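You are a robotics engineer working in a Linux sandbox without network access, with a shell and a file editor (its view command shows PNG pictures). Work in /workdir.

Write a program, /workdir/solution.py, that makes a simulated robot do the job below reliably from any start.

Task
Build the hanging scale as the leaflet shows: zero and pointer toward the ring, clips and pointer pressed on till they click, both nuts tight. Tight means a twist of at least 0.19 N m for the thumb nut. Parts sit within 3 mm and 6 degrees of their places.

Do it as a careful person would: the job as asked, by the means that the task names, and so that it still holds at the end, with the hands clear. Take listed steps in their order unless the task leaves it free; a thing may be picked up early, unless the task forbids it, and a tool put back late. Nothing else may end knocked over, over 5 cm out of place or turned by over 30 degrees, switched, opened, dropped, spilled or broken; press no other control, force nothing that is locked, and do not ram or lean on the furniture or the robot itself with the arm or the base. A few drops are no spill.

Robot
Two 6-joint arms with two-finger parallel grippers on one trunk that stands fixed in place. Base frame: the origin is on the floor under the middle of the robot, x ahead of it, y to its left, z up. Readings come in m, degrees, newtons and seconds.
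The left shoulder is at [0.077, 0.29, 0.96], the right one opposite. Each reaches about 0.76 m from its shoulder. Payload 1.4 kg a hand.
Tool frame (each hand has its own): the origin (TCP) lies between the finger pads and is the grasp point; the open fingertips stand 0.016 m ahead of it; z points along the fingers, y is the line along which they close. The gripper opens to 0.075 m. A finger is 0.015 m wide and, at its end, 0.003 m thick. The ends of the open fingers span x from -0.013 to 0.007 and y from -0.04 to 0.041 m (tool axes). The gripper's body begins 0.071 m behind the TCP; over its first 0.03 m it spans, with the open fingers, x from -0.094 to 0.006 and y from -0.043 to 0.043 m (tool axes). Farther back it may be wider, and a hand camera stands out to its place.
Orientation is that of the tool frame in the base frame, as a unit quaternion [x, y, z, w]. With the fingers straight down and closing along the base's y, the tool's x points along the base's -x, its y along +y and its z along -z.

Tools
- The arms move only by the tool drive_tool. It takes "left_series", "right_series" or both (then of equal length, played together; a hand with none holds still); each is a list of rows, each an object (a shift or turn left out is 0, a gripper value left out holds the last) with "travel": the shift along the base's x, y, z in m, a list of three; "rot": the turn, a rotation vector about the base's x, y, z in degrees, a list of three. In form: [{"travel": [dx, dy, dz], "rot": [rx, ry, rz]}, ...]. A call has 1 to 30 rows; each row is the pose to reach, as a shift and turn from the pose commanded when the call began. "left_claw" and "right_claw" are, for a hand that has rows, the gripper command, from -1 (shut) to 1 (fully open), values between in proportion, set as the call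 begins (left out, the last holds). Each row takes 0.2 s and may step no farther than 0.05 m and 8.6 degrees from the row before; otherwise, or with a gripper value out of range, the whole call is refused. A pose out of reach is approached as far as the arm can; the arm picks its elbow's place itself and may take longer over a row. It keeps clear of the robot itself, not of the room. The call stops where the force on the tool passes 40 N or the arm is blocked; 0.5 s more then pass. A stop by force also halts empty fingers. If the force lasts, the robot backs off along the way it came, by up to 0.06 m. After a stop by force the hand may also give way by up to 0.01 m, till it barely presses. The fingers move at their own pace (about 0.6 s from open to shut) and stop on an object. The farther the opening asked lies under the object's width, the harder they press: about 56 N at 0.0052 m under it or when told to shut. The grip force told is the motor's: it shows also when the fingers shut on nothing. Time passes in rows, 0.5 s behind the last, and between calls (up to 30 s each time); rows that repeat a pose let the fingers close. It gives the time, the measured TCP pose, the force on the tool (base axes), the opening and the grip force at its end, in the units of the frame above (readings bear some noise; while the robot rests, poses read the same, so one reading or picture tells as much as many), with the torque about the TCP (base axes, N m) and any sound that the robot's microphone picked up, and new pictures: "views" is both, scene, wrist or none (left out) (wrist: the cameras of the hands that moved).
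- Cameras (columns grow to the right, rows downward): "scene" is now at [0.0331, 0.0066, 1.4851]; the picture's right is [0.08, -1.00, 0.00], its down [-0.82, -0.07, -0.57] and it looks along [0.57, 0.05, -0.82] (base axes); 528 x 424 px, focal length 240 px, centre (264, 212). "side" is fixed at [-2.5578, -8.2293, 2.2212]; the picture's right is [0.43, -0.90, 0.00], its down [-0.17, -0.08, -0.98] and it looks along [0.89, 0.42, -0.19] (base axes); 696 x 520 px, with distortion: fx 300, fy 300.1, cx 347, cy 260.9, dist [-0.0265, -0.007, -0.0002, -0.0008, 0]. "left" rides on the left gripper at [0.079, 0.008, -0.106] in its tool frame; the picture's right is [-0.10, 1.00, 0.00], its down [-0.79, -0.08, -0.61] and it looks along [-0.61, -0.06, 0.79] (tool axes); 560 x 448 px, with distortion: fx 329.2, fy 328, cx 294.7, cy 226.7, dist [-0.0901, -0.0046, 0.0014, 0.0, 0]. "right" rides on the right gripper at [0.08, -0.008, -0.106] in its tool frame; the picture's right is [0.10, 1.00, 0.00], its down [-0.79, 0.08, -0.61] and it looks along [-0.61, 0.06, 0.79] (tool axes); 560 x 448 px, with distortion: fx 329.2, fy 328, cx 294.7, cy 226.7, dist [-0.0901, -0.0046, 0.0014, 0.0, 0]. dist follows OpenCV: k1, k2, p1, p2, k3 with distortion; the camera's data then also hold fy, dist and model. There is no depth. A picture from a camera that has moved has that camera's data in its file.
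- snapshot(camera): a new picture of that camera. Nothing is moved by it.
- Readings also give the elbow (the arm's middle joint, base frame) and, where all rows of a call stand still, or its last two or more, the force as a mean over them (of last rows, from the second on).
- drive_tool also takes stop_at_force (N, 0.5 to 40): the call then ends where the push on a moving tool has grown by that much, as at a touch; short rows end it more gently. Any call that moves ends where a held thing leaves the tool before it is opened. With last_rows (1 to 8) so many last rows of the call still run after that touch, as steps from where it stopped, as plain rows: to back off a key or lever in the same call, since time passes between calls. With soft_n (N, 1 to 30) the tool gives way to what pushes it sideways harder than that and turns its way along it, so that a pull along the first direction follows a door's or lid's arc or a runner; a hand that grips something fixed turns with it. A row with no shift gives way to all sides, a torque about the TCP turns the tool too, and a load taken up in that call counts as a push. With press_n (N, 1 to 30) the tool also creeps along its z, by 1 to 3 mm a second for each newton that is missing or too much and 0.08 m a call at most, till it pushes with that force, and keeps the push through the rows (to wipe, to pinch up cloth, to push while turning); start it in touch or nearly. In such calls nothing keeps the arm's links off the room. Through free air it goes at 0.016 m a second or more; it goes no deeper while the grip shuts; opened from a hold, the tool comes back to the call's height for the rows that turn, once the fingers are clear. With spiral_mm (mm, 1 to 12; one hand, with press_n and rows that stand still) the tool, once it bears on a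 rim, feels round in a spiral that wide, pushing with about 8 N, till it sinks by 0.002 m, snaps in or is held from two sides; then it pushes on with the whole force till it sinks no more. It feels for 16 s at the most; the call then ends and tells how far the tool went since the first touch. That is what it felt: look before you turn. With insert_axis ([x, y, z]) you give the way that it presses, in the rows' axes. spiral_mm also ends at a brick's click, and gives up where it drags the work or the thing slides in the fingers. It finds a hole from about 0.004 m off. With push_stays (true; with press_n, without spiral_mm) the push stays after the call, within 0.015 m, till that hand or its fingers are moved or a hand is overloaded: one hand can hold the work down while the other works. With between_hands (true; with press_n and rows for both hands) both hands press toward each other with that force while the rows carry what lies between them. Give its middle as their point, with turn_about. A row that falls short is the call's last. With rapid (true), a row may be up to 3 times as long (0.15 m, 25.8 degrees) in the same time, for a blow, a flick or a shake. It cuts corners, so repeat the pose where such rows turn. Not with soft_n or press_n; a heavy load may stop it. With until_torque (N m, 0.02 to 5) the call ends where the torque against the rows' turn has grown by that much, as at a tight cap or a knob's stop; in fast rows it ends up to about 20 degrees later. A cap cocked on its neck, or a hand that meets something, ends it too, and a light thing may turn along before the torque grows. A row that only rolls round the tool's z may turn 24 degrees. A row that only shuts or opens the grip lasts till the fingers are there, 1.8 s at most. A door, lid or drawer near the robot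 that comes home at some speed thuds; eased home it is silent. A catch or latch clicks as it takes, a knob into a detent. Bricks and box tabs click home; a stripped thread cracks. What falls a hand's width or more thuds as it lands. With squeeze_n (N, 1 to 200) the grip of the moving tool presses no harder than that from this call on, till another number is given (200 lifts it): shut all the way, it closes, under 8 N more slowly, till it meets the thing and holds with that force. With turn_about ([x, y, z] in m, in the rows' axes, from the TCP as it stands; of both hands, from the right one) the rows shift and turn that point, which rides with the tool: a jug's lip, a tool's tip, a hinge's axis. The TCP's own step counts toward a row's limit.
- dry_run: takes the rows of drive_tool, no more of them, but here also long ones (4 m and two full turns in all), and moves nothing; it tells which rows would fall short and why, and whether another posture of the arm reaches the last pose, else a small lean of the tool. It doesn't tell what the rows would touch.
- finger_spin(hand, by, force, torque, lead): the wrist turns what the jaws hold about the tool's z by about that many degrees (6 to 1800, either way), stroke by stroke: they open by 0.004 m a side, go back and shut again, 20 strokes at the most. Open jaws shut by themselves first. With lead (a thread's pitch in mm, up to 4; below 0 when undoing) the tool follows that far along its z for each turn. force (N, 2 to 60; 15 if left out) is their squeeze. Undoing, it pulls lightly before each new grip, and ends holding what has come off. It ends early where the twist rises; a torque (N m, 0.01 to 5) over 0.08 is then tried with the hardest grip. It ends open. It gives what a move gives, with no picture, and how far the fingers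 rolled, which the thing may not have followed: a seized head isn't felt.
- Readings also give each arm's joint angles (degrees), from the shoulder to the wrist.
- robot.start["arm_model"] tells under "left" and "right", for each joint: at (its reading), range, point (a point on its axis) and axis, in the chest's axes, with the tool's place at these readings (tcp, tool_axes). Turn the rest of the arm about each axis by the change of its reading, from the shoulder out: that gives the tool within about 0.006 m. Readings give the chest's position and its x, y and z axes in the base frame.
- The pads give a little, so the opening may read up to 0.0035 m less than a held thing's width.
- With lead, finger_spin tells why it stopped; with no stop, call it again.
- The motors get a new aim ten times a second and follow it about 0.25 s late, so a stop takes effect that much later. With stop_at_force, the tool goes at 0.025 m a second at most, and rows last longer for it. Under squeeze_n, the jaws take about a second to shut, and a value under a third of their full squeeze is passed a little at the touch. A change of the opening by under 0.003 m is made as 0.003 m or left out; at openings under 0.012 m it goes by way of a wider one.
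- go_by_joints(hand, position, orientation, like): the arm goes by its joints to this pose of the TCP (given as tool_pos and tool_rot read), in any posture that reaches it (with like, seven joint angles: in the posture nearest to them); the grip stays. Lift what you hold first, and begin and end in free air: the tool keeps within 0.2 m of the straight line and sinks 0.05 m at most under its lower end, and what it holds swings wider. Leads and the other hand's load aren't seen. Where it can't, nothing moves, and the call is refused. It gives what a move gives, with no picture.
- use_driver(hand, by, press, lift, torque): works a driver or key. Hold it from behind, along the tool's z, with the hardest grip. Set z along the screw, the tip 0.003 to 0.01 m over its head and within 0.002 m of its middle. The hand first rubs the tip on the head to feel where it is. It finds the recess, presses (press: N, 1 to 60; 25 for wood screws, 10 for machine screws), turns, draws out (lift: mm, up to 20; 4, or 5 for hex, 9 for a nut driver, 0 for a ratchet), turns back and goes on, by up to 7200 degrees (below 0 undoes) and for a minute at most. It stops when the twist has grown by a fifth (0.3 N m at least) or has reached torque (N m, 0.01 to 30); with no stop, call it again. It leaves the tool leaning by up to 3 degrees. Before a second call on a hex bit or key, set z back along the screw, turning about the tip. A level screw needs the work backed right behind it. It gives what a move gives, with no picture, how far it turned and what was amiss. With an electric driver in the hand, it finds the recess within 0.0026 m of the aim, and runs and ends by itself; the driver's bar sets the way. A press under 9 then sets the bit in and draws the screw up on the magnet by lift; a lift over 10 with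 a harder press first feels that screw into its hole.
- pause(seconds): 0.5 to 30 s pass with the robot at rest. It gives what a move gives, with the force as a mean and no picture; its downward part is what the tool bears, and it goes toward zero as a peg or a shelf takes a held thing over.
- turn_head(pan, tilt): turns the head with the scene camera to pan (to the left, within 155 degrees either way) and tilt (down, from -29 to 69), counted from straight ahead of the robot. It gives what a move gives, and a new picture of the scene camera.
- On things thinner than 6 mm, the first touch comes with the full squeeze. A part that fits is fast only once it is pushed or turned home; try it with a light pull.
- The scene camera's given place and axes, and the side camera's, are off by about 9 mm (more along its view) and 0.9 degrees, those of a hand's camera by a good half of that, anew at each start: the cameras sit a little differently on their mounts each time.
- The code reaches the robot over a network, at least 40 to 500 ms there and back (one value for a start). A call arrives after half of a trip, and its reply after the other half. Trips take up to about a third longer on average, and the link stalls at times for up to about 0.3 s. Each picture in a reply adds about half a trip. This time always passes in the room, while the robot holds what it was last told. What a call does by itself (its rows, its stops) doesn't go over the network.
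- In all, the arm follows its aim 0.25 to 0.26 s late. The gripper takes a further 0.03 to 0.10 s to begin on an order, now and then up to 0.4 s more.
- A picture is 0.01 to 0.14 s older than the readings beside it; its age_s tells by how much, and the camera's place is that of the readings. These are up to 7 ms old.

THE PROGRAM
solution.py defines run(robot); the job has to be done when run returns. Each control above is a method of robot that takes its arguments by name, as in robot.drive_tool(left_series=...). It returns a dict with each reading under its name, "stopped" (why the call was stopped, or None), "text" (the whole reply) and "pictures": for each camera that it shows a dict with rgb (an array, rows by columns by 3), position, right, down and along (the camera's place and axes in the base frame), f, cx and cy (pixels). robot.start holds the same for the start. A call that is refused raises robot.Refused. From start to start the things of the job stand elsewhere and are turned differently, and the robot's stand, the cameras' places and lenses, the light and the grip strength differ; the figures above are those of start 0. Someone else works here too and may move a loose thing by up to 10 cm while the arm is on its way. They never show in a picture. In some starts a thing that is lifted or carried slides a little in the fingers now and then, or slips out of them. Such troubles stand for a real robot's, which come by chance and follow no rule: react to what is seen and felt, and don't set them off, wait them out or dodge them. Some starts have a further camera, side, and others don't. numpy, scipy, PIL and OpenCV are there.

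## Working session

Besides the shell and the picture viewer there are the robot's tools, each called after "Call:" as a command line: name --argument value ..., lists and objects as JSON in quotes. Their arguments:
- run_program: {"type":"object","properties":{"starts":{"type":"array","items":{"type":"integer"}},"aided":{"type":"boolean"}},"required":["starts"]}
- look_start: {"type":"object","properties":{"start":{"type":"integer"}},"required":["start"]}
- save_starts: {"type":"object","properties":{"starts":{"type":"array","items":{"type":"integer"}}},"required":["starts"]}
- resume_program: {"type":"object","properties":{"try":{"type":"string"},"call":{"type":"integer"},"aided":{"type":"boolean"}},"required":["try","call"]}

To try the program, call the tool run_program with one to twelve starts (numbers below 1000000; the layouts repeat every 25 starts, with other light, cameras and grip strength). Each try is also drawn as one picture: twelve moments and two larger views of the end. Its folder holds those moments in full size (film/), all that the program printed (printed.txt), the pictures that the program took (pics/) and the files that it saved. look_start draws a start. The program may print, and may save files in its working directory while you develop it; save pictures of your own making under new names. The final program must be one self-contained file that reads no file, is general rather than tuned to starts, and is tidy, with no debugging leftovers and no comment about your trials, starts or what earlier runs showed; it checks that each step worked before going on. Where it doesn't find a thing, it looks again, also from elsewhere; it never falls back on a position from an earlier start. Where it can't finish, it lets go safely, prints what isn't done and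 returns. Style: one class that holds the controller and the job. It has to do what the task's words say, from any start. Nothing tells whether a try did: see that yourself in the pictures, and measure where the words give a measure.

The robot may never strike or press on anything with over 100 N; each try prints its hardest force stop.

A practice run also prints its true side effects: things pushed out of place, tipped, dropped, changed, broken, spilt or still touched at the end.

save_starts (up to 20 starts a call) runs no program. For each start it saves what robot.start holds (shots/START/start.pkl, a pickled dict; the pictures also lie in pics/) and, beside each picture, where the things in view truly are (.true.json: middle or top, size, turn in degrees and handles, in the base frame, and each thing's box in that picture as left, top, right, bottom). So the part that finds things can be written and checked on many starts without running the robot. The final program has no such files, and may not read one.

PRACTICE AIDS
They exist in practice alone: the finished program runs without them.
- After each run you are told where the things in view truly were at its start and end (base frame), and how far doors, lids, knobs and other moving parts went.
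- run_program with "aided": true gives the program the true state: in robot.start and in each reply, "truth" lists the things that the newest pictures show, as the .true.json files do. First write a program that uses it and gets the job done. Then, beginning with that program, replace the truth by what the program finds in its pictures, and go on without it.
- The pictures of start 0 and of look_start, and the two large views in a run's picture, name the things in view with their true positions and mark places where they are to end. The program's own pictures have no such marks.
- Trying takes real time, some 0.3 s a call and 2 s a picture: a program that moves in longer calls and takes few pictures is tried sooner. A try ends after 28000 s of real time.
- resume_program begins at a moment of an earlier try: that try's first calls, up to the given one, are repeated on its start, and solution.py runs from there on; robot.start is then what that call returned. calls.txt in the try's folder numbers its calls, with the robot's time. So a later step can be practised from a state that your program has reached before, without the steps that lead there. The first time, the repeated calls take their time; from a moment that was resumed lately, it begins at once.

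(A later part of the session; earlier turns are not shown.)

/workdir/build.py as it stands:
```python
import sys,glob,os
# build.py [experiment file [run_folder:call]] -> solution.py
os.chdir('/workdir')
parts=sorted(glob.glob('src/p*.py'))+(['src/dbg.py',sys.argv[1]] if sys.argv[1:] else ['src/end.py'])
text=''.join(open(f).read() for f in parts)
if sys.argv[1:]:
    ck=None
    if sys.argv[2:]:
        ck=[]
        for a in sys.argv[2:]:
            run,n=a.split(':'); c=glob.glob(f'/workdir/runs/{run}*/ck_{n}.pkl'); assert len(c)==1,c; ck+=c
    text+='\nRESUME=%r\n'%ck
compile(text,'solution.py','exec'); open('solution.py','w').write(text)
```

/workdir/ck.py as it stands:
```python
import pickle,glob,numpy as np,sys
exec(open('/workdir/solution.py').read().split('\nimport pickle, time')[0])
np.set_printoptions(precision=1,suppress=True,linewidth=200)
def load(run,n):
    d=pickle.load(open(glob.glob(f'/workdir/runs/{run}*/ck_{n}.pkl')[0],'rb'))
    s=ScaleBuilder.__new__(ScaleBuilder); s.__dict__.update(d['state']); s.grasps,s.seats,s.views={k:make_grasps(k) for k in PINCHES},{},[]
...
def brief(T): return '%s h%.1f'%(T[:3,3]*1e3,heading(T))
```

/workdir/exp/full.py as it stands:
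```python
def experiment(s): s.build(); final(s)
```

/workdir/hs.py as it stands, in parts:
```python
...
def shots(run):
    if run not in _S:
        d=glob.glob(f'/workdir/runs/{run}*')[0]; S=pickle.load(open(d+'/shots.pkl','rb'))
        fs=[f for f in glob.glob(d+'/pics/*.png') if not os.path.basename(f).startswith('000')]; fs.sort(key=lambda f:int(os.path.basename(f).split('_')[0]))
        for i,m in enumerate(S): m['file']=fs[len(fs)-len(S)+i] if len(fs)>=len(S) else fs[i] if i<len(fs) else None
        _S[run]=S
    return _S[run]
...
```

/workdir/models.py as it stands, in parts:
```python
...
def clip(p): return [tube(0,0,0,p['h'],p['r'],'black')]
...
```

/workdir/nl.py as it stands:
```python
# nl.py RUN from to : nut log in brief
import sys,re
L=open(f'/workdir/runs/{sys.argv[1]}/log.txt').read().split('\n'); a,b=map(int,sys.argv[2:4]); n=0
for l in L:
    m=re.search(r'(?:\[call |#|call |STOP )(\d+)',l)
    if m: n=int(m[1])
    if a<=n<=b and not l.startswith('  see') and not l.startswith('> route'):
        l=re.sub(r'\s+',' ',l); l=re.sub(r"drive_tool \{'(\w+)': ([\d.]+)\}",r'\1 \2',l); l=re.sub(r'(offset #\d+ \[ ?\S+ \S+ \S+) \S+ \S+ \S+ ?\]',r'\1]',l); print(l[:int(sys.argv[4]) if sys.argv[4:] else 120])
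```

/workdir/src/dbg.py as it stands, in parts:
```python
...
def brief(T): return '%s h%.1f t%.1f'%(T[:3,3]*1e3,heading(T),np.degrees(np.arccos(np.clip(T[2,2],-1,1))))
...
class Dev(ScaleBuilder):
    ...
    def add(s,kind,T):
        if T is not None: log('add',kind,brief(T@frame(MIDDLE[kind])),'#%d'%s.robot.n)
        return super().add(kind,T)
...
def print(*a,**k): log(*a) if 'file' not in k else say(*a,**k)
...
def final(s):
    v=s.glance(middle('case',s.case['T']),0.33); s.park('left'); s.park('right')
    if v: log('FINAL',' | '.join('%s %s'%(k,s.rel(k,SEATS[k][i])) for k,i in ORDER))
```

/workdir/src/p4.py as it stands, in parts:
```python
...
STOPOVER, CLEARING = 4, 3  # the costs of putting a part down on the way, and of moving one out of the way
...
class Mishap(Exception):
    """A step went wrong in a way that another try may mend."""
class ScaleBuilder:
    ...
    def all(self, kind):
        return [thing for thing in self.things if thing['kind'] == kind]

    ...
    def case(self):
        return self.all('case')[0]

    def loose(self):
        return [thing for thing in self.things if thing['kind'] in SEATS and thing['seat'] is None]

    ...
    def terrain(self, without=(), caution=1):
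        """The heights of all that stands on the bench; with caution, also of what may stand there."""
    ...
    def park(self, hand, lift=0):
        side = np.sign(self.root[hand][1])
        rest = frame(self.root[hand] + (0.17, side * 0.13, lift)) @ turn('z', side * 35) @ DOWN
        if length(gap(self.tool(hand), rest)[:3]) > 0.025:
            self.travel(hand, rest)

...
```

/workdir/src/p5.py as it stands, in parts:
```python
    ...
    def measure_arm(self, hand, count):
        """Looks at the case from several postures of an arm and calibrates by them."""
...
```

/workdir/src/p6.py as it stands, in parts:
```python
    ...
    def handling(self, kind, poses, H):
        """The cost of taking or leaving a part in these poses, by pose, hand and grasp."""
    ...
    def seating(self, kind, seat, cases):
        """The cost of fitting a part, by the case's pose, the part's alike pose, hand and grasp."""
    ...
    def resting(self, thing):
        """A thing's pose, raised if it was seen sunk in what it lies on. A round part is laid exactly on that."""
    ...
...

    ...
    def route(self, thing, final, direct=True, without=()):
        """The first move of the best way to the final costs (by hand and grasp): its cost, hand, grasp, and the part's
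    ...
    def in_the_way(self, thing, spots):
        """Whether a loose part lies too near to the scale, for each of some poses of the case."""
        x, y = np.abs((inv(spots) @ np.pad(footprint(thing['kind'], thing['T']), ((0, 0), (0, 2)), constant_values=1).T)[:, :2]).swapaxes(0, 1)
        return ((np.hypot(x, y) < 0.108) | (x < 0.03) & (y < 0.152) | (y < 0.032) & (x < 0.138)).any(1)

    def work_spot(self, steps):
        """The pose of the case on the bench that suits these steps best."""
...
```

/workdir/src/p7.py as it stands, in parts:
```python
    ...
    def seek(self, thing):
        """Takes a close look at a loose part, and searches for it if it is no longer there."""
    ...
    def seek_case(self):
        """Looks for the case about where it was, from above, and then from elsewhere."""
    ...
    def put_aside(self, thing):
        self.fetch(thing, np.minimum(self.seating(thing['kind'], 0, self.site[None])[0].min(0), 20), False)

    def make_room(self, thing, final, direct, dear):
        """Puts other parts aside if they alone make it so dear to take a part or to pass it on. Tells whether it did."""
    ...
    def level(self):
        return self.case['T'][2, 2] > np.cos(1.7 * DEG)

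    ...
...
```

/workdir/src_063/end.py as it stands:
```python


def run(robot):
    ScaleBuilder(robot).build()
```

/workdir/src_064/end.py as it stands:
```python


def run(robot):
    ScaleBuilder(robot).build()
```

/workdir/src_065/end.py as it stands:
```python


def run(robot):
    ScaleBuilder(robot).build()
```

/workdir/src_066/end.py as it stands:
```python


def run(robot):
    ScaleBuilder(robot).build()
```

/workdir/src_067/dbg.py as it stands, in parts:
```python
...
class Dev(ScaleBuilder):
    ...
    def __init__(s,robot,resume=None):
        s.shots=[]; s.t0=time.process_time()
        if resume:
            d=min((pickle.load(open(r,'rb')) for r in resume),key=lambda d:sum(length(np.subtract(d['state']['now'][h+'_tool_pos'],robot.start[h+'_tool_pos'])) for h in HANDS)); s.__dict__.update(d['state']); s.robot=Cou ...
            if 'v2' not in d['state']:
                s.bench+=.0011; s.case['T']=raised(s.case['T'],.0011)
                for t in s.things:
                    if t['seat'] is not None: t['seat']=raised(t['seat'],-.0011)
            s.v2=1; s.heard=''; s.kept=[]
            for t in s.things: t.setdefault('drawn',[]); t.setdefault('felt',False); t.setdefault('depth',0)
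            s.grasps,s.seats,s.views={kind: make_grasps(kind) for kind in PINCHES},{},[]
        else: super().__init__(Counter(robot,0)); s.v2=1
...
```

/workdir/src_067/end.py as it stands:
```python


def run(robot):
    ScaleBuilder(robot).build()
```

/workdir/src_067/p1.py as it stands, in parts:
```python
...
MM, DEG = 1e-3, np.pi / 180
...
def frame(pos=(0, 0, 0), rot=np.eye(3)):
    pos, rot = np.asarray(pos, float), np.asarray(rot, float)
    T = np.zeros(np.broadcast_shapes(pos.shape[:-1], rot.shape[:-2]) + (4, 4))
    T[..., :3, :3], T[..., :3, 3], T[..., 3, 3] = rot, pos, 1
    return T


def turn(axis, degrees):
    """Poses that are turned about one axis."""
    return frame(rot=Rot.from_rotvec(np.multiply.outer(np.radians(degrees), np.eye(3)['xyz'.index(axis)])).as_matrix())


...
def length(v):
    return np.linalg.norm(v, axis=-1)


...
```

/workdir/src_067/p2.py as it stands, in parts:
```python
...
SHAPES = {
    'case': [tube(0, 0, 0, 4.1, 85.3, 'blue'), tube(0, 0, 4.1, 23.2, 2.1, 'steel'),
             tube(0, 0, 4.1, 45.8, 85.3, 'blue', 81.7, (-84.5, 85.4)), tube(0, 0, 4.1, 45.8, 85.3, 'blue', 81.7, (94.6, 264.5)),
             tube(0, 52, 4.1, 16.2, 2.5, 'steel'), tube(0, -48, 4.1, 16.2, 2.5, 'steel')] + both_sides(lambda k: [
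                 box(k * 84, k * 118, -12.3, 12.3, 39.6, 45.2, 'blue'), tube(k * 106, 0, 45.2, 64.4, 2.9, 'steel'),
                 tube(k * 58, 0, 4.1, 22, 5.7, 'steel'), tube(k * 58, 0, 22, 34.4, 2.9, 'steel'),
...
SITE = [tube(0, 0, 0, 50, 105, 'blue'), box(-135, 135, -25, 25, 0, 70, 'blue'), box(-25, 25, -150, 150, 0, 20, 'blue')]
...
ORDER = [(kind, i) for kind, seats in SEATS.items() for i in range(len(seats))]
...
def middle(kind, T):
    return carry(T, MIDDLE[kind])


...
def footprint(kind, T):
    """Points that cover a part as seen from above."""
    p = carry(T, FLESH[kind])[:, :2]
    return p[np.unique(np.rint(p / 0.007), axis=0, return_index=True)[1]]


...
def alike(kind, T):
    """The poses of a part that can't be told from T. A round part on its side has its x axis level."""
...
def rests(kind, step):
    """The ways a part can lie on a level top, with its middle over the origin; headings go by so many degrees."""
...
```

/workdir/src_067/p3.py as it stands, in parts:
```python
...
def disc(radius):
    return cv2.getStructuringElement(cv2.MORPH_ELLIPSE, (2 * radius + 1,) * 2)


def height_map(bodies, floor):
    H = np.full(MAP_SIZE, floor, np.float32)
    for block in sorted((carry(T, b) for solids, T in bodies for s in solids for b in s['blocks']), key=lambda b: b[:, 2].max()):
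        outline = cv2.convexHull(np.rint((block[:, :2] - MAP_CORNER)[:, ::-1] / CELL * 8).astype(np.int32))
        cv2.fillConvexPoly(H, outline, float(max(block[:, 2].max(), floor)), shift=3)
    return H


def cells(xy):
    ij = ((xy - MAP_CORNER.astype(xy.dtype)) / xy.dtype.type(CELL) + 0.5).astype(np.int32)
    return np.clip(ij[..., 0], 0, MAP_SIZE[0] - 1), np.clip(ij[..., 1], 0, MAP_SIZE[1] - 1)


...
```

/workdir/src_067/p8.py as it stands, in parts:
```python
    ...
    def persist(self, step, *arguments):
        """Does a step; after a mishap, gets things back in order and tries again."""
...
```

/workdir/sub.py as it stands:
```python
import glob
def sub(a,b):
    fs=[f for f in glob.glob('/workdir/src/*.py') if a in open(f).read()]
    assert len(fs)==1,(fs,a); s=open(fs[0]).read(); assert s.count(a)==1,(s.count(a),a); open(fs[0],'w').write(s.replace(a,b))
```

```bash
cd /workdir && sed -n 90,252p src/p5.py
```

```text
    def ground(self, without=()):
        """The heights of what loose parts may lie on."""
        return self.terrain(self.loose() + [self.case] * (self.site is None) + list(without), 0)

    def confirm(self, view, thing, poses, ground):
        """The best fit of a part that lies about in one of these poses, flat on the bench or on something else."""
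        kind, fits = thing['kind'], []
        for T in poses:
            heights = ground[cells(carry(T, MIDDLE[kind] + 1.3 * (POINTS[kind] - MIDDLE[kind]))[:, :2])]
            even = np.ptp(heights) < MM or kind == 'board'
            fits.append(self.see(view, thing, (4, 2, 1.5, 5) if even else (5, 5, 12, 8), 6, T))
            if not even and kind not in ROUND and fits[-1]['share'] < 0.8:
                fits.append(self.see(view, thing, (6, 3, 4, 8), 12, propped(kind, T, ground)))
        found = max(fits, key=lambda found: found['count'] * (2 - 1 / max(found['share'], 0.1)) + 5 * (found['T'][2, 2] > 0.9))
        return found if found['headed'] or kind not in HEADINGS else dict(found, share=0)

    def detect(self, kind, view, expected):
        """Adds the missing parts of a kind that a view shows clearly. Gives the places that are worth a closer look."""
        ground, hints = self.ground(), []
        for score, poses in self.spot(view, kind, ground):
            place = middle(kind, poses[0])
            near = length(place - self.camera(view)[:3, 3]) < close_range(kind) + (0.06 if kind in ROUND else 0.1)
            if score > 0.5 and near and len(self.all(kind)) < KIT[kind] and not self.known(kind, place, 0.014):
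                found = self.confirm(view, dict(kind=kind), poses, ground)
                if found['share'] > 0.5 and score + found['share'] > (1.2 if length(place - expected) < 0.04 else 1.4):
                    self.add(kind, found['T'])
            hints.append((score, place))
        return hints

    def known(self, kind, point, radius):
        return any(length(point - middle(kind, self.pose(t))) < radius for t in self.all(kind))

    def glance(self, point, distance):
        """A view of a point on the bench by the nearer hand, from a new side; None if it is out of sight."""
        hand = min(HANDS, key=lambda hand: length(point - self.root[hand]))
        before = [view for view in self.views if length(view.get('target', 9) - point) < 0.05]
        view = self.look_at(hand, point, distance, before, 5)
        self.unseen &= length(CHART - point[:2]) > 0.04
        if view:
            self.views.append(dict(view, target=point))
            self.chart(self.views[-1])
            return self.views[-1]

    def blind_spot(self):
        """The middle of the largest patch of the bench in reach that hasn't been in sight, and how large it is (0 to 1)."""
        reach = np.min([length(CHART - self.root[hand][:2]) for hand in HANDS], 0) < 0.77
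        blind = self.unseen & self.top & reach & ~self.tall[cells(CHART)]
        amount = cv2.GaussianBlur(np.float32(blind), (0, 0), 11) * cv2.erode(np.uint8(blind), disc(1))
        return np.r_[CHART.reshape(-1, 2)[amount.argmax()], self.bench], amount.max()

    def find(self, kind, expected=np.zeros(3)):
        """Looks about till all parts of a kind are known: first where something like them showed, then where nothing has."""
        views, hints, tried, rounds = list(self.views), [], [], 0
        while len(self.all(kind)) < KIT[kind]:
            hints = [(score, p) for score, p in hints if not self.known(kind, p, 0.03)
                     and sum(length(p - q) < 0.03 for q in tried) < 1 + (score > 0.7) + rounds]
            (score, hint), (point, amount) = max(hints, key=lambda h: h[0], default=(0, None)), self.blind_spot()
            if score > 0.8 or not views and hints and (score > 0.55 or amount < 0.1):
                views.append(self.glance(hint, close_range(kind)))
                tried.append(hint)
            elif not views and amount > 0.01:
                views.append(self.glance(point, 0.27))
            elif not views and rounds < 2:
                rounds, self.unseen[:] = rounds + 1, True
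                if self.site is not None:
                    self.seek_case()
            elif not views:
                raise RuntimeError(f'no {kind} found')
            view = views.pop() if views else None
            hints += self.detect(kind, view, expected) if view else []

    def find_case(self):
        """Finds the case in its cradle roughly, with the head's camera or else with a hand's."""
        ground = np.full(MAP_SIZE, self.bench + CRADLE)
        for pan, tilt, y in ((0, 50, None), (0, 42, None), (0, 0, 0.1), (0, 0, -0.1), (25, 48, None), (-25, 48, None), (0, 0, 0.3)):
            if y is None:
                self.call('turn_head', pan=pan, tilt=tilt)
                view = self.look(None)
                self.chart(view)
            else:
                view = self.glance(np.array([0.58, y, self.bench]), 0.38)
            found = self.spot(view, 'case', ground) if view else []
            if found and found[0][0] > 0.6:
                self.add('case', found[0][1][0])
                self.add('cradle', None)['seat'] = frame(-CRADLE * UP)
                return
        raise RuntimeError('no case found')

    def measure_arm(self, hand, count):
        """Looks at the case from several postures of an arm and calibrates by them."""
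        views = []
        for distance in (0.3, 0.22, 0.34, 0.25) * 3:
            view = self.look_at(hand, carry(self.case['T'], (0, 0, 0.03)), distance, views, 4)
            if view is None:
                continue
            views.append(view)
            found = self.see(view, self.case, (8, 8, 2, 2), 25)
            for spin in (0, 7, -7, 0) if sum(s['hand'] == hand for s in self.sightings) < 2 else ():
                again = self.see(view, self.case, (25, 25, 6, 8), 60, found['T'] @ turn('z', spin))
                found = max(found, again, key=lambda found: found['share'])
            if found['share'] > 0.55 and found['count'] > 200:
                self.note_case(view, found)
                self.calibrate()
                count -= 1
            if count == 0:
                break
        return views

    def face_case(self, views):
        """Tells the ring's side of the case from the hook's by its two pins, which stand at unlike distances."""
        votes = np.zeros(2)
        for view in views:
            seen = self.see(view, self.case, (3, 3, 1, 1), 6)['seen']
            for k, T in enumerate(seen @ turn('z', [0, 180])):
                rest = [(SHAPES['case'][:4] + SHAPES['case'][6:], T)] + self.scenery(view, [self.case])
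                votes[k] += fit(view, SHAPES['case'][4:6], T, doubt(T, 0.3, 0.3, 0.1, 0.1), rest, (2,), spacing=1.0)['count']
        if votes[1] > votes[0]:
            self.marks[-1]['place'][2] += np.pi
            for sighting in self.sightings:
                sighting['seen'] = sighting['seen'] @ turn('z', 180)
            self.calibrate()

    def place_board(self):
        """Lays the board flat on the bench, and places it by the pinion if that stands on its pin: its ends seldom both show."""
        board, foot = self.all('board')[0], self.all('pinion')[0]['T'][:3, 3]
        poses = frame((*board['T'][:2, 3], self.bench)) @ turn('z', heading(board['T']) + np.array([0, 180]))
        board['T'] = min(poses, key=lambda T: length(carry(T, PEG) - foot))
        miss = carry(inv(board['T']), foot) - PEG
        if abs(miss[0]) < 0.06 and abs(miss[1]) < 0.015:
            board['T'] = board['T'] @ frame(miss * (1, 1, 0))

    def note_bare(self):
        """Notes where nothing but the job's things is on the bench."""
        ours = cv2.dilate(np.uint8(self.terrain()[cells(CHART)] > self.bench + MM), disc(4))
        self.bare = cv2.morphologyEx(ours | (self.counts['bench'] > 0.5) | ~self.top, cv2.MORPH_CLOSE, disc(2)) > 0

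    def survey(self):
        """Measures the cameras and the arms, and finds every part."""
        for hand in HANDS:
            for lift in (0, 0.03, -0.03, 0.06):
                self.park(hand, lift)
                if self.find_fingers(self.look(hand)):
                    break
            else:
                raise RuntimeError(f'the {hand} fingers were not made out')
        self.find_case()
        self.mark_case(CRADLE)
        for hand in HANDS:
            self.views += self.measure_arm(hand, 7)
        if min(sum(s['hand'] == hand for s in self.sightings) for hand in HANDS) < 3:
            raise RuntimeError('the case was not made out')
        self.face_case(self.views)
        self.all('cradle')[0].update(T=raised(self.case['T'], -CRADLE), seat=None)
        for view in self.views:
            self.chart(view)
        while self.blind_spot()[1] > 0.45:
            self.glance(self.blind_spot()[0], 0.36)
        for kind in KIT:
            self.find(kind)
            if kind == 'pinion':
                self.place_board()
        self.views = []
        self.note_bare()
```

```bash
cd /workdir && grep -n "self.kept" src/*.py | cut -c1-170; cat > e.py <<'EOF'
from sub import sub
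sub('''self.things, self.marks, self.sightings, self.views, self.site, self.kept = [], [], [], [], None, []''','''self.things, self.marks, self.sightings, self.views, self.site, self.kept = [], [], [], [], None, 0''')
sub('''        H, stops = cv2.dilate(np.maximum(H, height_map([(SITE, self.site)] + self.kept, 0)), disc(2)), []
''','''        H, stops = cv2.dilate(self.reserved(H), disc(2)), []
''')
sub('''        H = cv2.dilate(np.maximum(self.terrain([thing]), height_map([(SITE, self.site)] + self.kept, 0)), disc(6))
''','''        H = cv2.dilate(self.reserved(self.terrain([thing])), disc(6))
''')
sub('''    def free_places(self, kind, rest, H):''','''    def reserved(self, H):
        """A height map with the places added that are to stay free."""
        return np.maximum(H, height_map([(SITE, self.site)], 0)).clip(self.kept * (self.bench + 2 * MM), None).astype(H.dtype)

    def free_places(self, kind, rest, H):''')
sub('''        if cost >= dear - 2 * CLEARING or self.kept:
            return False
        places = [pose] if goal is None else [pose, goal]
        self.kept = [(SHAPES[kind], T) for T in places]
        taken = cv2.dilate(height_map(self.kept, 0), disc(16)) > 0
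''','''        if cost >= dear - 2 * CLEARING or np.any(self.kept):
            return False
        places = [pose] if goal is None else [pose, goal]
        taken = cv2.dilate(height_map([(SHAPES[kind], T) for T in places], 0), disc(16)) > 0
''')
sub('''        way = [t for t in others if cv2.dilate(np.uint8(taken), disc(4))[cells(footprint(t['kind'], t['T']))].any()]
''','''        self.kept = cv2.dilate(np.uint8(taken), disc(4))
        way = [t for t in others if self.kept[cells(footprint(t['kind'], t['T']))].any()]
''')
sub('''            self.kept = []
        return bool(way)''','''            self.kept = 0
        return bool(way)''')
sub('''        for _ in range(30):
            if thing['kind'] == 'nut' and abs''','''        clearings = 0
        for _ in range(30):
            if thing['kind'] == 'nut' and abs''')
sub('''            if cost > final.min() + 3 * STOPOVER and self.make_room(thing, final, direct, cost):
                continue
''','''            if cost > final.min() + 3 * STOPOVER and (clearings < 2 or np.isinf(cost)) and self.make_room(thing, final, direct, cost):
                clearings += 1
                continue
''')
sub('''            elif not views and rounds < 2:
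''','''            elif not views and self.site is not None and not self.level():
                self.add(kind, frame((*self.case['T'][:2, 3], self.bench)) @ rests(kind, 90)[0])
                raise Mishap(f'the {kind} seems to lie under the case')
            elif not views and rounds < 2:
''')
sub('''    def move_case(self, steps):
        """Clears a place on the bench where the arms can do these steps, and stands the case there."""
        if self.all('dial')[0]['seat'] is not None:
            raise RuntimeError('the scale has got out of reach')
        self.site, looked = self.work_spot(steps), False
        while (way := [thing for thing in self.loose() if self.in_the_way(thing, self.site[None])[0]]) or not looked:
            looked = not way
            if way:
                self.put_aside(way[0])
            for thing in self.loose() if looked and self.level() else ():
                if length(middle(thing['kind'], thing['T']) - self.site[:3, 3]) < 0.25:
                    self.seek(thing)
''','''    def clear_site(self, looked):
        """Puts aside what lies in the scale's way, unless it is under the case, and looks whether the parts around still lie clear."""
        while True:
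            free = [t for t in self.loose() if length((middle(t['kind'], t['T']) - self.case['T'][:3, 3])[:2]) > 0.03]
            way = [t for t in free if self.in_the_way(t, self.site[None])[0]]
            if way:
                self.put_aside(way[0])
            elif looked:
                return
            for thing in () if way else free:
                if length(middle(thing['kind'], thing['T']) - self.site[:3, 3]) < 0.25:
                    self.seek(thing)
            looked = not way

    def move_case(self, steps):
        """Clears a place on the bench where the arms can do these steps, and stands the case there."""
        if self.all('dial')[0]['seat'] is not None:
            raise RuntimeError('the scale has got out of reach')
        self.site = self.work_spot(steps)
        self.clear_site(False)
''')
sub('''            self.measure_arm(hand, 3)
        self.site = self.case['T']
''','''            self.measure_arm(hand, 3)
        self.site = self.case['T']
        self.clear_site(True)
''')
EOF
python e.py; sed -i 's/s.kept=\[\]/s.kept=0/' src/dbg.py; python build.py; sed -i 's/    return s$/    s.kept=0; return s/' ck.py; cat > t2.py <<'EOF'
from ck import *
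s=load('067_start190',131); print(brief(s.case['T']),brief(s.site))
t=s.all('hook bar')[0]; final=s.seating('hook bar',0,s.case['T'][None])[0].min(0); print('final',final.min(1))
print('first',s.handling('hook bar',alike('hook bar',s.resting(t)),s.terrain([t])).min((0,2)))
print([(x['kind'],brief(x['T'])) for x in s.loose() if s.in_the_way(x,s.site[None])[0]])
def aside(o):
    r=s.route(o,np.minimum(s.seating(o['kind'],0,s.site[None])[0].min(0),20),False); print('aside',o['kind'],brief(o['T']),'->',r[0],r[4] is not None and brief(r[4])); o['T']=r[4]
s.put_aside=aside
for i in range(3):
    r=s.route(t,final); print('route',r[0],r[1],brief(r[4]))
    if not s.make_room(t,final,True,r[0]): break
EOF
OMP_NUM_THREADS=1 python t2.py
```

```text
src/p4.py:43:        self.things, self.marks, self.sightings, self.views, self.site, self.kept = [], [], [], [], None, []
src/p6.py:101:        H, stops = cv2.dilate(np.maximum(H, height_map([(SITE, self.site)] + self.kept, 0)), disc(2)), []
src/p6.py:190:        H = cv2.dilate(np.maximum(self.terrain([thing]), height_map([(SITE, self.site)] + self.kept, 0)), disc(6))
src/p7.py:276:        if cost >= dear - 2 * CLEARING or self.kept:
src/p7.py:279:        self.kept = [(SHAPES[kind], T) for T in places]
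src/p7.py:280:        taken = cv2.dilate(height_map(self.kept, 0), disc(16)) > 0
src/p7.py:289:            self.kept = []
[ 449.3 -280.7  740.4] h-59.9 [ 449.3 -280.7  740.4] h-59.9
final [inf 0.5]
first [inf 2.6]
[]
route 20.837411371161014 right [ 623.8 -405.4  740.4] h-150.0
aside spring [438.5  13.1 742.2] h30.1 -> 5.9438138507098905 [ 426.2 -467.7  740.5] h180.0
aside spring [ 432.8 -103.9  739.5] h170.1 -> 5.854999542236328 [ 462.2 -467.7  740.5] h0.0
aside nut [ 506.8 -120.3  753.7] h-59.8 -> 10.047264449473236 [439.8  68.1 745.6] h120.0
route 8.580712762762577 right [444.7 -50.1 740.4] h30.0
```

```bash
cd /workdir && cat > e.py <<'EOF'
from sub import sub
sub('''        return np.maximum(H, height_map([(SITE, self.site)], 0)).clip(self.kept * (self.bench + 2 * MM), None).astype(H.dtype)
''','''        return np.maximum(np.maximum(H, height_map([(SITE, self.site)], 0)), self.kept)
''')
sub('''        self.kept = cv2.dilate(np.uint8(taken), disc(4))
''','''        self.kept = cv2.dilate(np.uint8(taken), disc(4)) * np.float32(self.bench + 2 * MM)
''')
EOF
python e.py; python build.py; OMP_NUM_THREADS=1 python t2.py | tail -1; python nl.py 067_start193 1041 1230 120 | grep "offset\|Trying\|press" | awk 'NR<=26' | cut -c1-100; echo; python nl.py 067_start209 502 700 120 | grep "offset\|Trying\|press" | awk 'NR<=24'| cut -c1-100
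```

```text
route 8.580712762762577 right [444.7 -50.1 740.4] h30.0
 offset #1043 [ 4.4 40.6 52.8] true [ 7. 40.2 54. 0. 2. ]
 offset #1048 [ 1.4 -0.2 39.] true [ 4.5 -0. 40. 0. 4. ]
 offset #1051 [ 0.9 0.1 30.9] true [ 4.5 -0. 32. 0. 4. ]
 call 1052 press_n 4 l [315.6 61.1 823.3] F [-2.6 2.4 5.8] w 23.6 56.7 
 offset #1053 [ 0.7 -0.2 25.3] true [ 4. -0.9 27. 0. 4. ]
 offset #1056 [ 2.4 -36.3 57.8] true [ 6. -36.7 59. 0. 4. ]
 offset #1061 [ 2.2 -1.7 39.6] true [ 5.8 -1.8 40. 0. 4. ]
 offset #1064 [ 2. 0.1 31.2] true [ 5.4 -0.5 33. 0. 4. ]
 call 1068 press_n 4 l [314.5 61.4 823.3] F [-4.9 3.2 4.5] w 23.6 57.3 
 offset #1069 [ 0.3 0.8 25.7] true [ 4.5 -0. 27. 0. 4. ]
 offset #1072 [ 4.6 36.8 60.1] true [ 7. 35.7 60. -1. 5. ]
 offset #1076 [-0.5 -0.1 39.] true [ 0.4 -1.3 39. 0. 4. ]
 offset #1080 [-1.1 -0.4 31.1] true [ 0.4 -1.3 31. 0. 4. ]
 call 1082 press_n 4 l [315.9 55.3 823.7] F [0.3 3.2 4.4] w 23.6 56.6 
 offset #1083 [-2.3 -0.6 27.5] true [-0.9 -1.8 28. 1. 4. ]
 offset #1086 [ -2.2 -35.7 58.8] true [ -0.7 -36.7 58. 1. 4. ]
 offset #1091 [ 1.2 -0.2 39.3] true [ 2.7 -1.4 39. 1. 4. ]
 offset #1094 [ 2.8 0.9 31.4] true [ 4. -0.9 31. 1. 4. ]
 call 1098 press_n 4 l [311.8 58.2 823.5] F [-0.6 0.7 3. ] w 23.6 56.8 
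 offset #1099 [ 2.6 1.5 27.6] true [ 3.6 0.4 27. 1. 4. ]
 offset #1102 [ 0.5 39.5 57.8] true [ 2.5 38. 58. 0. 5. ]
 offset #1105 [ 2.4 -0.7 40.5] true [ 2.7 -1.4 40. 1. 4. ]
 offset #1108 [ 2.1 -1.2 31.3] true [ 3.1 -2.7 31. 1. 4. ]
 call 1109 press_n 4 l [316.4 59.9 823.7] F [-3.2 3.9 -1.2] w 23.6 57.4 
 offset #1110 [ 1.5 -2.7 27.3] true [ 3.5 -4.1 28. 1. 4. ]
 offset #1113 [ 1.1 -37. 58.7] true [ 3.3 -37.6 59. 1. 5. ]

 offset #504 [-22.2 -55. 40.1] true [-21.7 -55.6 40.5 0. 0. ]
 offset #506 [-1.7 -4.9 28.1] true [ 0.7 -2.7 23.5 -1. 1. ]
 offset #509 [-1.3 0.4 29.9] true [ 1.5 2.6 24.5 -1. 2. ]
 offset #512 [ 1.1 0.9 21.6] true [ 2.9 3. 17.5 -1. 2. ]
 offset #516 [ 1. 0.4 21.6] true [ 2.9 3. 16.5 0. 2. ]
 offset #520 [-0.8 -0.1 20.1] true [ 1.5 2.6 15.5 0. 3. ]
 offset #522 [-0.3 0.1 21.] true [ 2.4 2.1 16.5 0. 3. ]
 call 523 press_n 4 r [389.6 -11.3 822.3] F [3.8 3.6 4.7] w 25.1 49.8 
 offset #524 [-1.2 0.5 18.8] true [ 1.5 2.6 15.5 0. 2. ]
 offset #527 [-0.6 -1. 17.2] true [ 0.1 2.2 15.5 0. 2. ]
 offset #531 [-0.5 -1.2 19.5] true [-0.4 1.4 17.5 0. 2. ]
 offset #535 [-0.3 0.2 19.1] true [-0.2 3.6 17.5 0. 2. ]
 call 536 press_n 4 r [386.9 -10.4 822.1] F [-4.1 -3.6 4.3] w 25.1 50.1 
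 offset #537 [-0.6 0.8 15.6] true [-0.7 2.7 14.5 0. 2. ]
 call 538 drive_tool {'press_n': 7, 'spiral_mm': 3} r [388.3 -10.5 821.5] F [-2.4 -2.6 8.9] w 25.1 4
 offset #539 [-0.5 1.9 15.1] true [-0.2 3.6 14.5 0. 1. ]
 offset #544 [-0.4 -0.4 17.8] true [ 0.9 2.6 15.5 0. 2. ]
 call 545 press_n 4 r [391. -11.5 821.8] F [-4.6 -3.5 5.1] w 25.1 50.0 
 offset #546 [ 2. -0.3 15.1] true [ 1.9 1.2 15.5 0. 2. ]
 offset #550 [-20.6 -56.6 36.7] true [-19.8 -54.4 36.5 -1. 2. ]
 offset #552 [-2.8 0.3 29.9] true [-3. 2.9 29.5 0. 2. ]
 offset #554 [-0.1 0.5 28.8] true [ 0.6 3.1 27.5 0. 2. ]
 offset #556 [-0.3 -0.1 20.1] true [-0.1 2.7 19.5 0. 2. ]
 call 557 press_n 4 r [386.7 -12.5 822.1] F [3.2 4.1 5.1] w 25.1 50.0 
```

```bash
cd /workdir && cat exp/rest.py; cat > exp/mc.py <<'EOF'
def experiment(s):
    s.persist(s.move_case, ORDER)
    for step in ORDER[:4]: s.persist(s.do_step, *step)
    s.park('left'); s.park('right')
EOF
python build.py exp/mc.py 067_start195:73
```

```text
def experiment(s):
    if s.site is None: s.persist(s.move_case,ORDER)
    for k,i in ORDER[:STOP]:
        t=s.fitted(k,i)
        if not t or k=='nut' and t['seat'][2,3]>.059: s.persist(s.do_step,k,i)
    if STOP==13: final(s)
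STOP=13
```

Call:
resume_program --try "runs/067_start195" --call 73 --aided true

```text
start 195: the program ran to its end; ended at 702 s after 304 calls; force stops 0; side effects: none; picture: runs/068_start195/film.png
truly, at the start (base frame, m): ring hanger middle [0.408, -0.268, 0.748], turned 127.0 degrees; hook bar middle [0.64, -0.2, 0.748], turned -86.0 degrees; coil spring middle [0.431, -0.094, 0.746], turned -133.0 degrees; coil spring middle [0.444, 0.075, 0.746], turned 175.0 degrees; brass pinion middle [0.47, 0.195, 0.778], turned -90.0 degrees; bearing bridge middle [0.468, 0.31, 0.759], turned -89.0 degrees; scale dial middle [0.637, -0.379, 0.745], turned 61.0 degrees; glazed cover middle [0.703, 0.384, 0.755], turned 38.0 degrees; scale pointer middle [0.403, -0.454, 0.746], turned 144.0 degrees; push clip middle [0.402, 0.317, 0.754], turned -15.0 degrees; thumb nut middle [0.372, 0.138, 0.753], turned -39.0 degrees; push clip middle [0.521, 0.3, 0.746], turned 76.0 degrees; thumb nut middle [0.366, 0.046, 0.753], turned 141.0 degrees; scale case middle [0.575, 0.0, 0.791], turned -90.0 degrees
truly, at the end (base frame, m): ring hanger middle [0.323, -0.006, 0.752], turned 135.0 degrees; hook bar middle [0.43, 0.103, 0.752], turned 138.0 degrees; coil spring middle [0.363, 0.082, 0.753], turned -44.0 degrees; coil spring middle [0.411, 0.034, 0.753], turned 136.0 degrees; brass pinion middle [0.47, 0.195, 0.778], turned -90.0 degrees; bearing bridge middle [0.468, 0.31, 0.759], turned -89.0 degrees; scale dial middle [0.637, -0.379, 0.745], turned 61.0 degrees; glazed cover middle [0.703, 0.384, 0.755], turned 38.0 degrees; scale pointer middle [0.403, -0.454, 0.746], turned 144.0 degrees; thumb nut middle [0.565, 0.383, 0.751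], turned 62.0 degrees; thumb nut middle [0.373, -0.132, 0.751], turned 30.0 degrees; scale case middle [0.388, 0.06, 0.773], turned 136.0 degrees
91 views, clock 702 calls 377 cpu 39 MB 166
```

```bash
cd /workdir && cat > exp/mc2.py <<'EOF'
def experiment(s):
    s.now=s.robot.start; s.robot.n=173
    m=[m for m in pickle.load(open('/workdir/runs/067_start195/shots.pkl','rb')) if m['n']==175][0]
    s.things=[]
    for k,T,h,se in m['poses']: s.add(k,T)
    s.site=frame((.3903,.0603,s.bench))@turn('z',135)
    s.seek_case()
    s.persist(s.move_case, ORDER)
    for step in ORDER[:4]: s.persist(s.do_step, *step)
    s.park('left'); s.park('right')
EOF
python build.py exp/mc2.py 067_start195:73
```

```text
(no output)
```

Call:
resume_program --try "runs/067_start195" --call 173 --aided true

```text
start 195: the program ran to its end; ended at 978 s after 306 calls; force stops 0; side effects: none; picture: runs/069_start195/film.png
truly, at the start (base frame, m): ring hanger middle [0.408, -0.268, 0.748], turned 127.0 degrees; hook bar middle [0.64, -0.2, 0.748], turned -86.0 degrees; coil spring middle [0.431, -0.094, 0.746], turned -133.0 degrees; coil spring middle [0.444, 0.075, 0.746], turned 175.0 degrees; brass pinion middle [0.47, 0.195, 0.778], turned -90.0 degrees; bearing bridge middle [0.468, 0.31, 0.759], turned -89.0 degrees; scale dial middle [0.637, -0.379, 0.745], turned 61.0 degrees; glazed cover middle [0.703, 0.384, 0.755], turned 38.0 degrees; scale pointer middle [0.403, -0.454, 0.746], turned 144.0 degrees; push clip middle [0.402, 0.317, 0.754], turned -15.0 degrees; thumb nut middle [0.372, 0.138, 0.753], turned -39.0 degrees; push clip middle [0.521, 0.3, 0.746], turned 76.0 degrees; thumb nut middle [0.366, 0.046, 0.753], turned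 141.0 degrees; scale case middle [0.575, 0.0, 0.791], turned -90.0 degrees
truly, at the end (base frame, m): ring hanger middle [0.446, -0.068, 0.752], turned -46.0 degrees; hook bar middle [0.336, -0.175, 0.752], turned -46.0 degrees; coil spring middle [0.356, -0.107, 0.753], turned -45.0 degrees; coil spring middle [0.405, -0.156, 0.753], turned 134.0 degrees; brass pinion middle [0.47, 0.195, 0.778], turned -90.0 degrees; bearing bridge middle [0.468, 0.31, 0.759], turned -89.0 degrees; scale dial middle [0.637, -0.379, 0.745], turned 61.0 degrees; glazed cover middle [0.703, 0.384, 0.755], turned 38.0 degrees; scale pointer middle [0.403, -0.454, 0.746], turned 144.0 degrees; thumb nut middle [0.564, 0.377, 0.751], turned 60.0 degrees; thumb nut middle [0.369, -0.349, 0.756], turned -46.0 degrees; scale case middle [0.38, -0.133, 0.773], turned -46.0 degrees
95 views, clock 978 calls 479 cpu 45 MB 205
```

```bash
cd /workdir && python nl.py 069_start195 0 600 110 | grep "^>\|Trying\|spot\|RELEASE" | grep -v "take\|put" | tr '\n' ';' | cut -c1-2200
```

```text
> seek_case [call 173];> move_case [call 175];> work_spot [call 175];<spot [ 378.3 -131.7 740.8] h-105.0 t0.0;> seek spring [call 198];Trying again: the spring seems to lie under the case.;> empty_hands [call 240];> seek_case [call 240];> move_case [call 244];> work_spot [call 244];<spot [ 378.3 -131.7 740.8] h-45.0 t0.0;> seek nut [call 244];> seek hanger [call 266];> seek nut [call 268];> draw_back [call 306];> fit_part hook bar 0 [call 306];> insert hook bar [call 336];RELEASE hook bar #356 est [-0.3 0.3 -0. ] true [-0.4 -1.3 -0.5 0. 0. ];> draw_back [call 356];> fit_part hanger 0 [call 356];> insert hanger [call 368];RELEASE hanger #398 est [-0.1 -0.2 -0.4] true [-0.9 0.1 0. 0. 0. ];> draw_back [call 398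];> fit_part spring 0 [call 398];> seek spring [call 400];> insert spring [call 414];RELEASE spring #433 est [-0.3 -1.2 0.5] true [-1.2 -1.4 0.5 1.1 0. ];> draw_back [call 433];> fit_part spring 1 [call 433];> insert spring [call 466];RELEASE spring #478 est [ 0.5 0.2 -0.1] true [0.1 0.1 0.5 0.1 0. ];
```

View /workdir/start0/pics/000_scene.png

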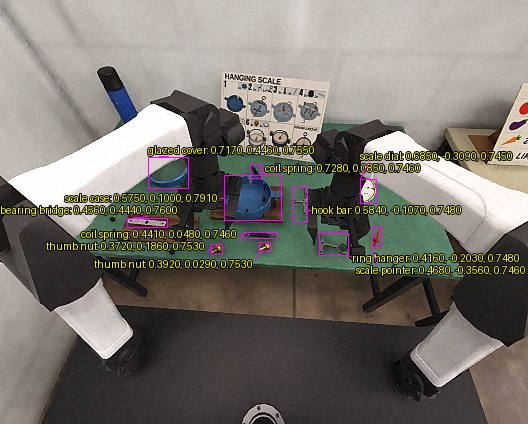

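```bash
cd /workdir; ls start0 start0/pics; ls v | head -50 | tr '\n' ' '
```

```text
start0:
pics

start0/pics:
000_left.json
000_left.png
000_right.json
000_right.png
000_scene.json
000_scene.png
000_side.json
000_side.png
a.png b.png b1.png c.png d1.txt d2.txt dry_12.pkl dry_18.pkl dry_22.pkl dry_3.pkl dry_4.pkl dry_9.pkl mont.png t10.pkl 
```

```bash
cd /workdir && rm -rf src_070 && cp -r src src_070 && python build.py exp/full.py
```

```text
(no output)
```

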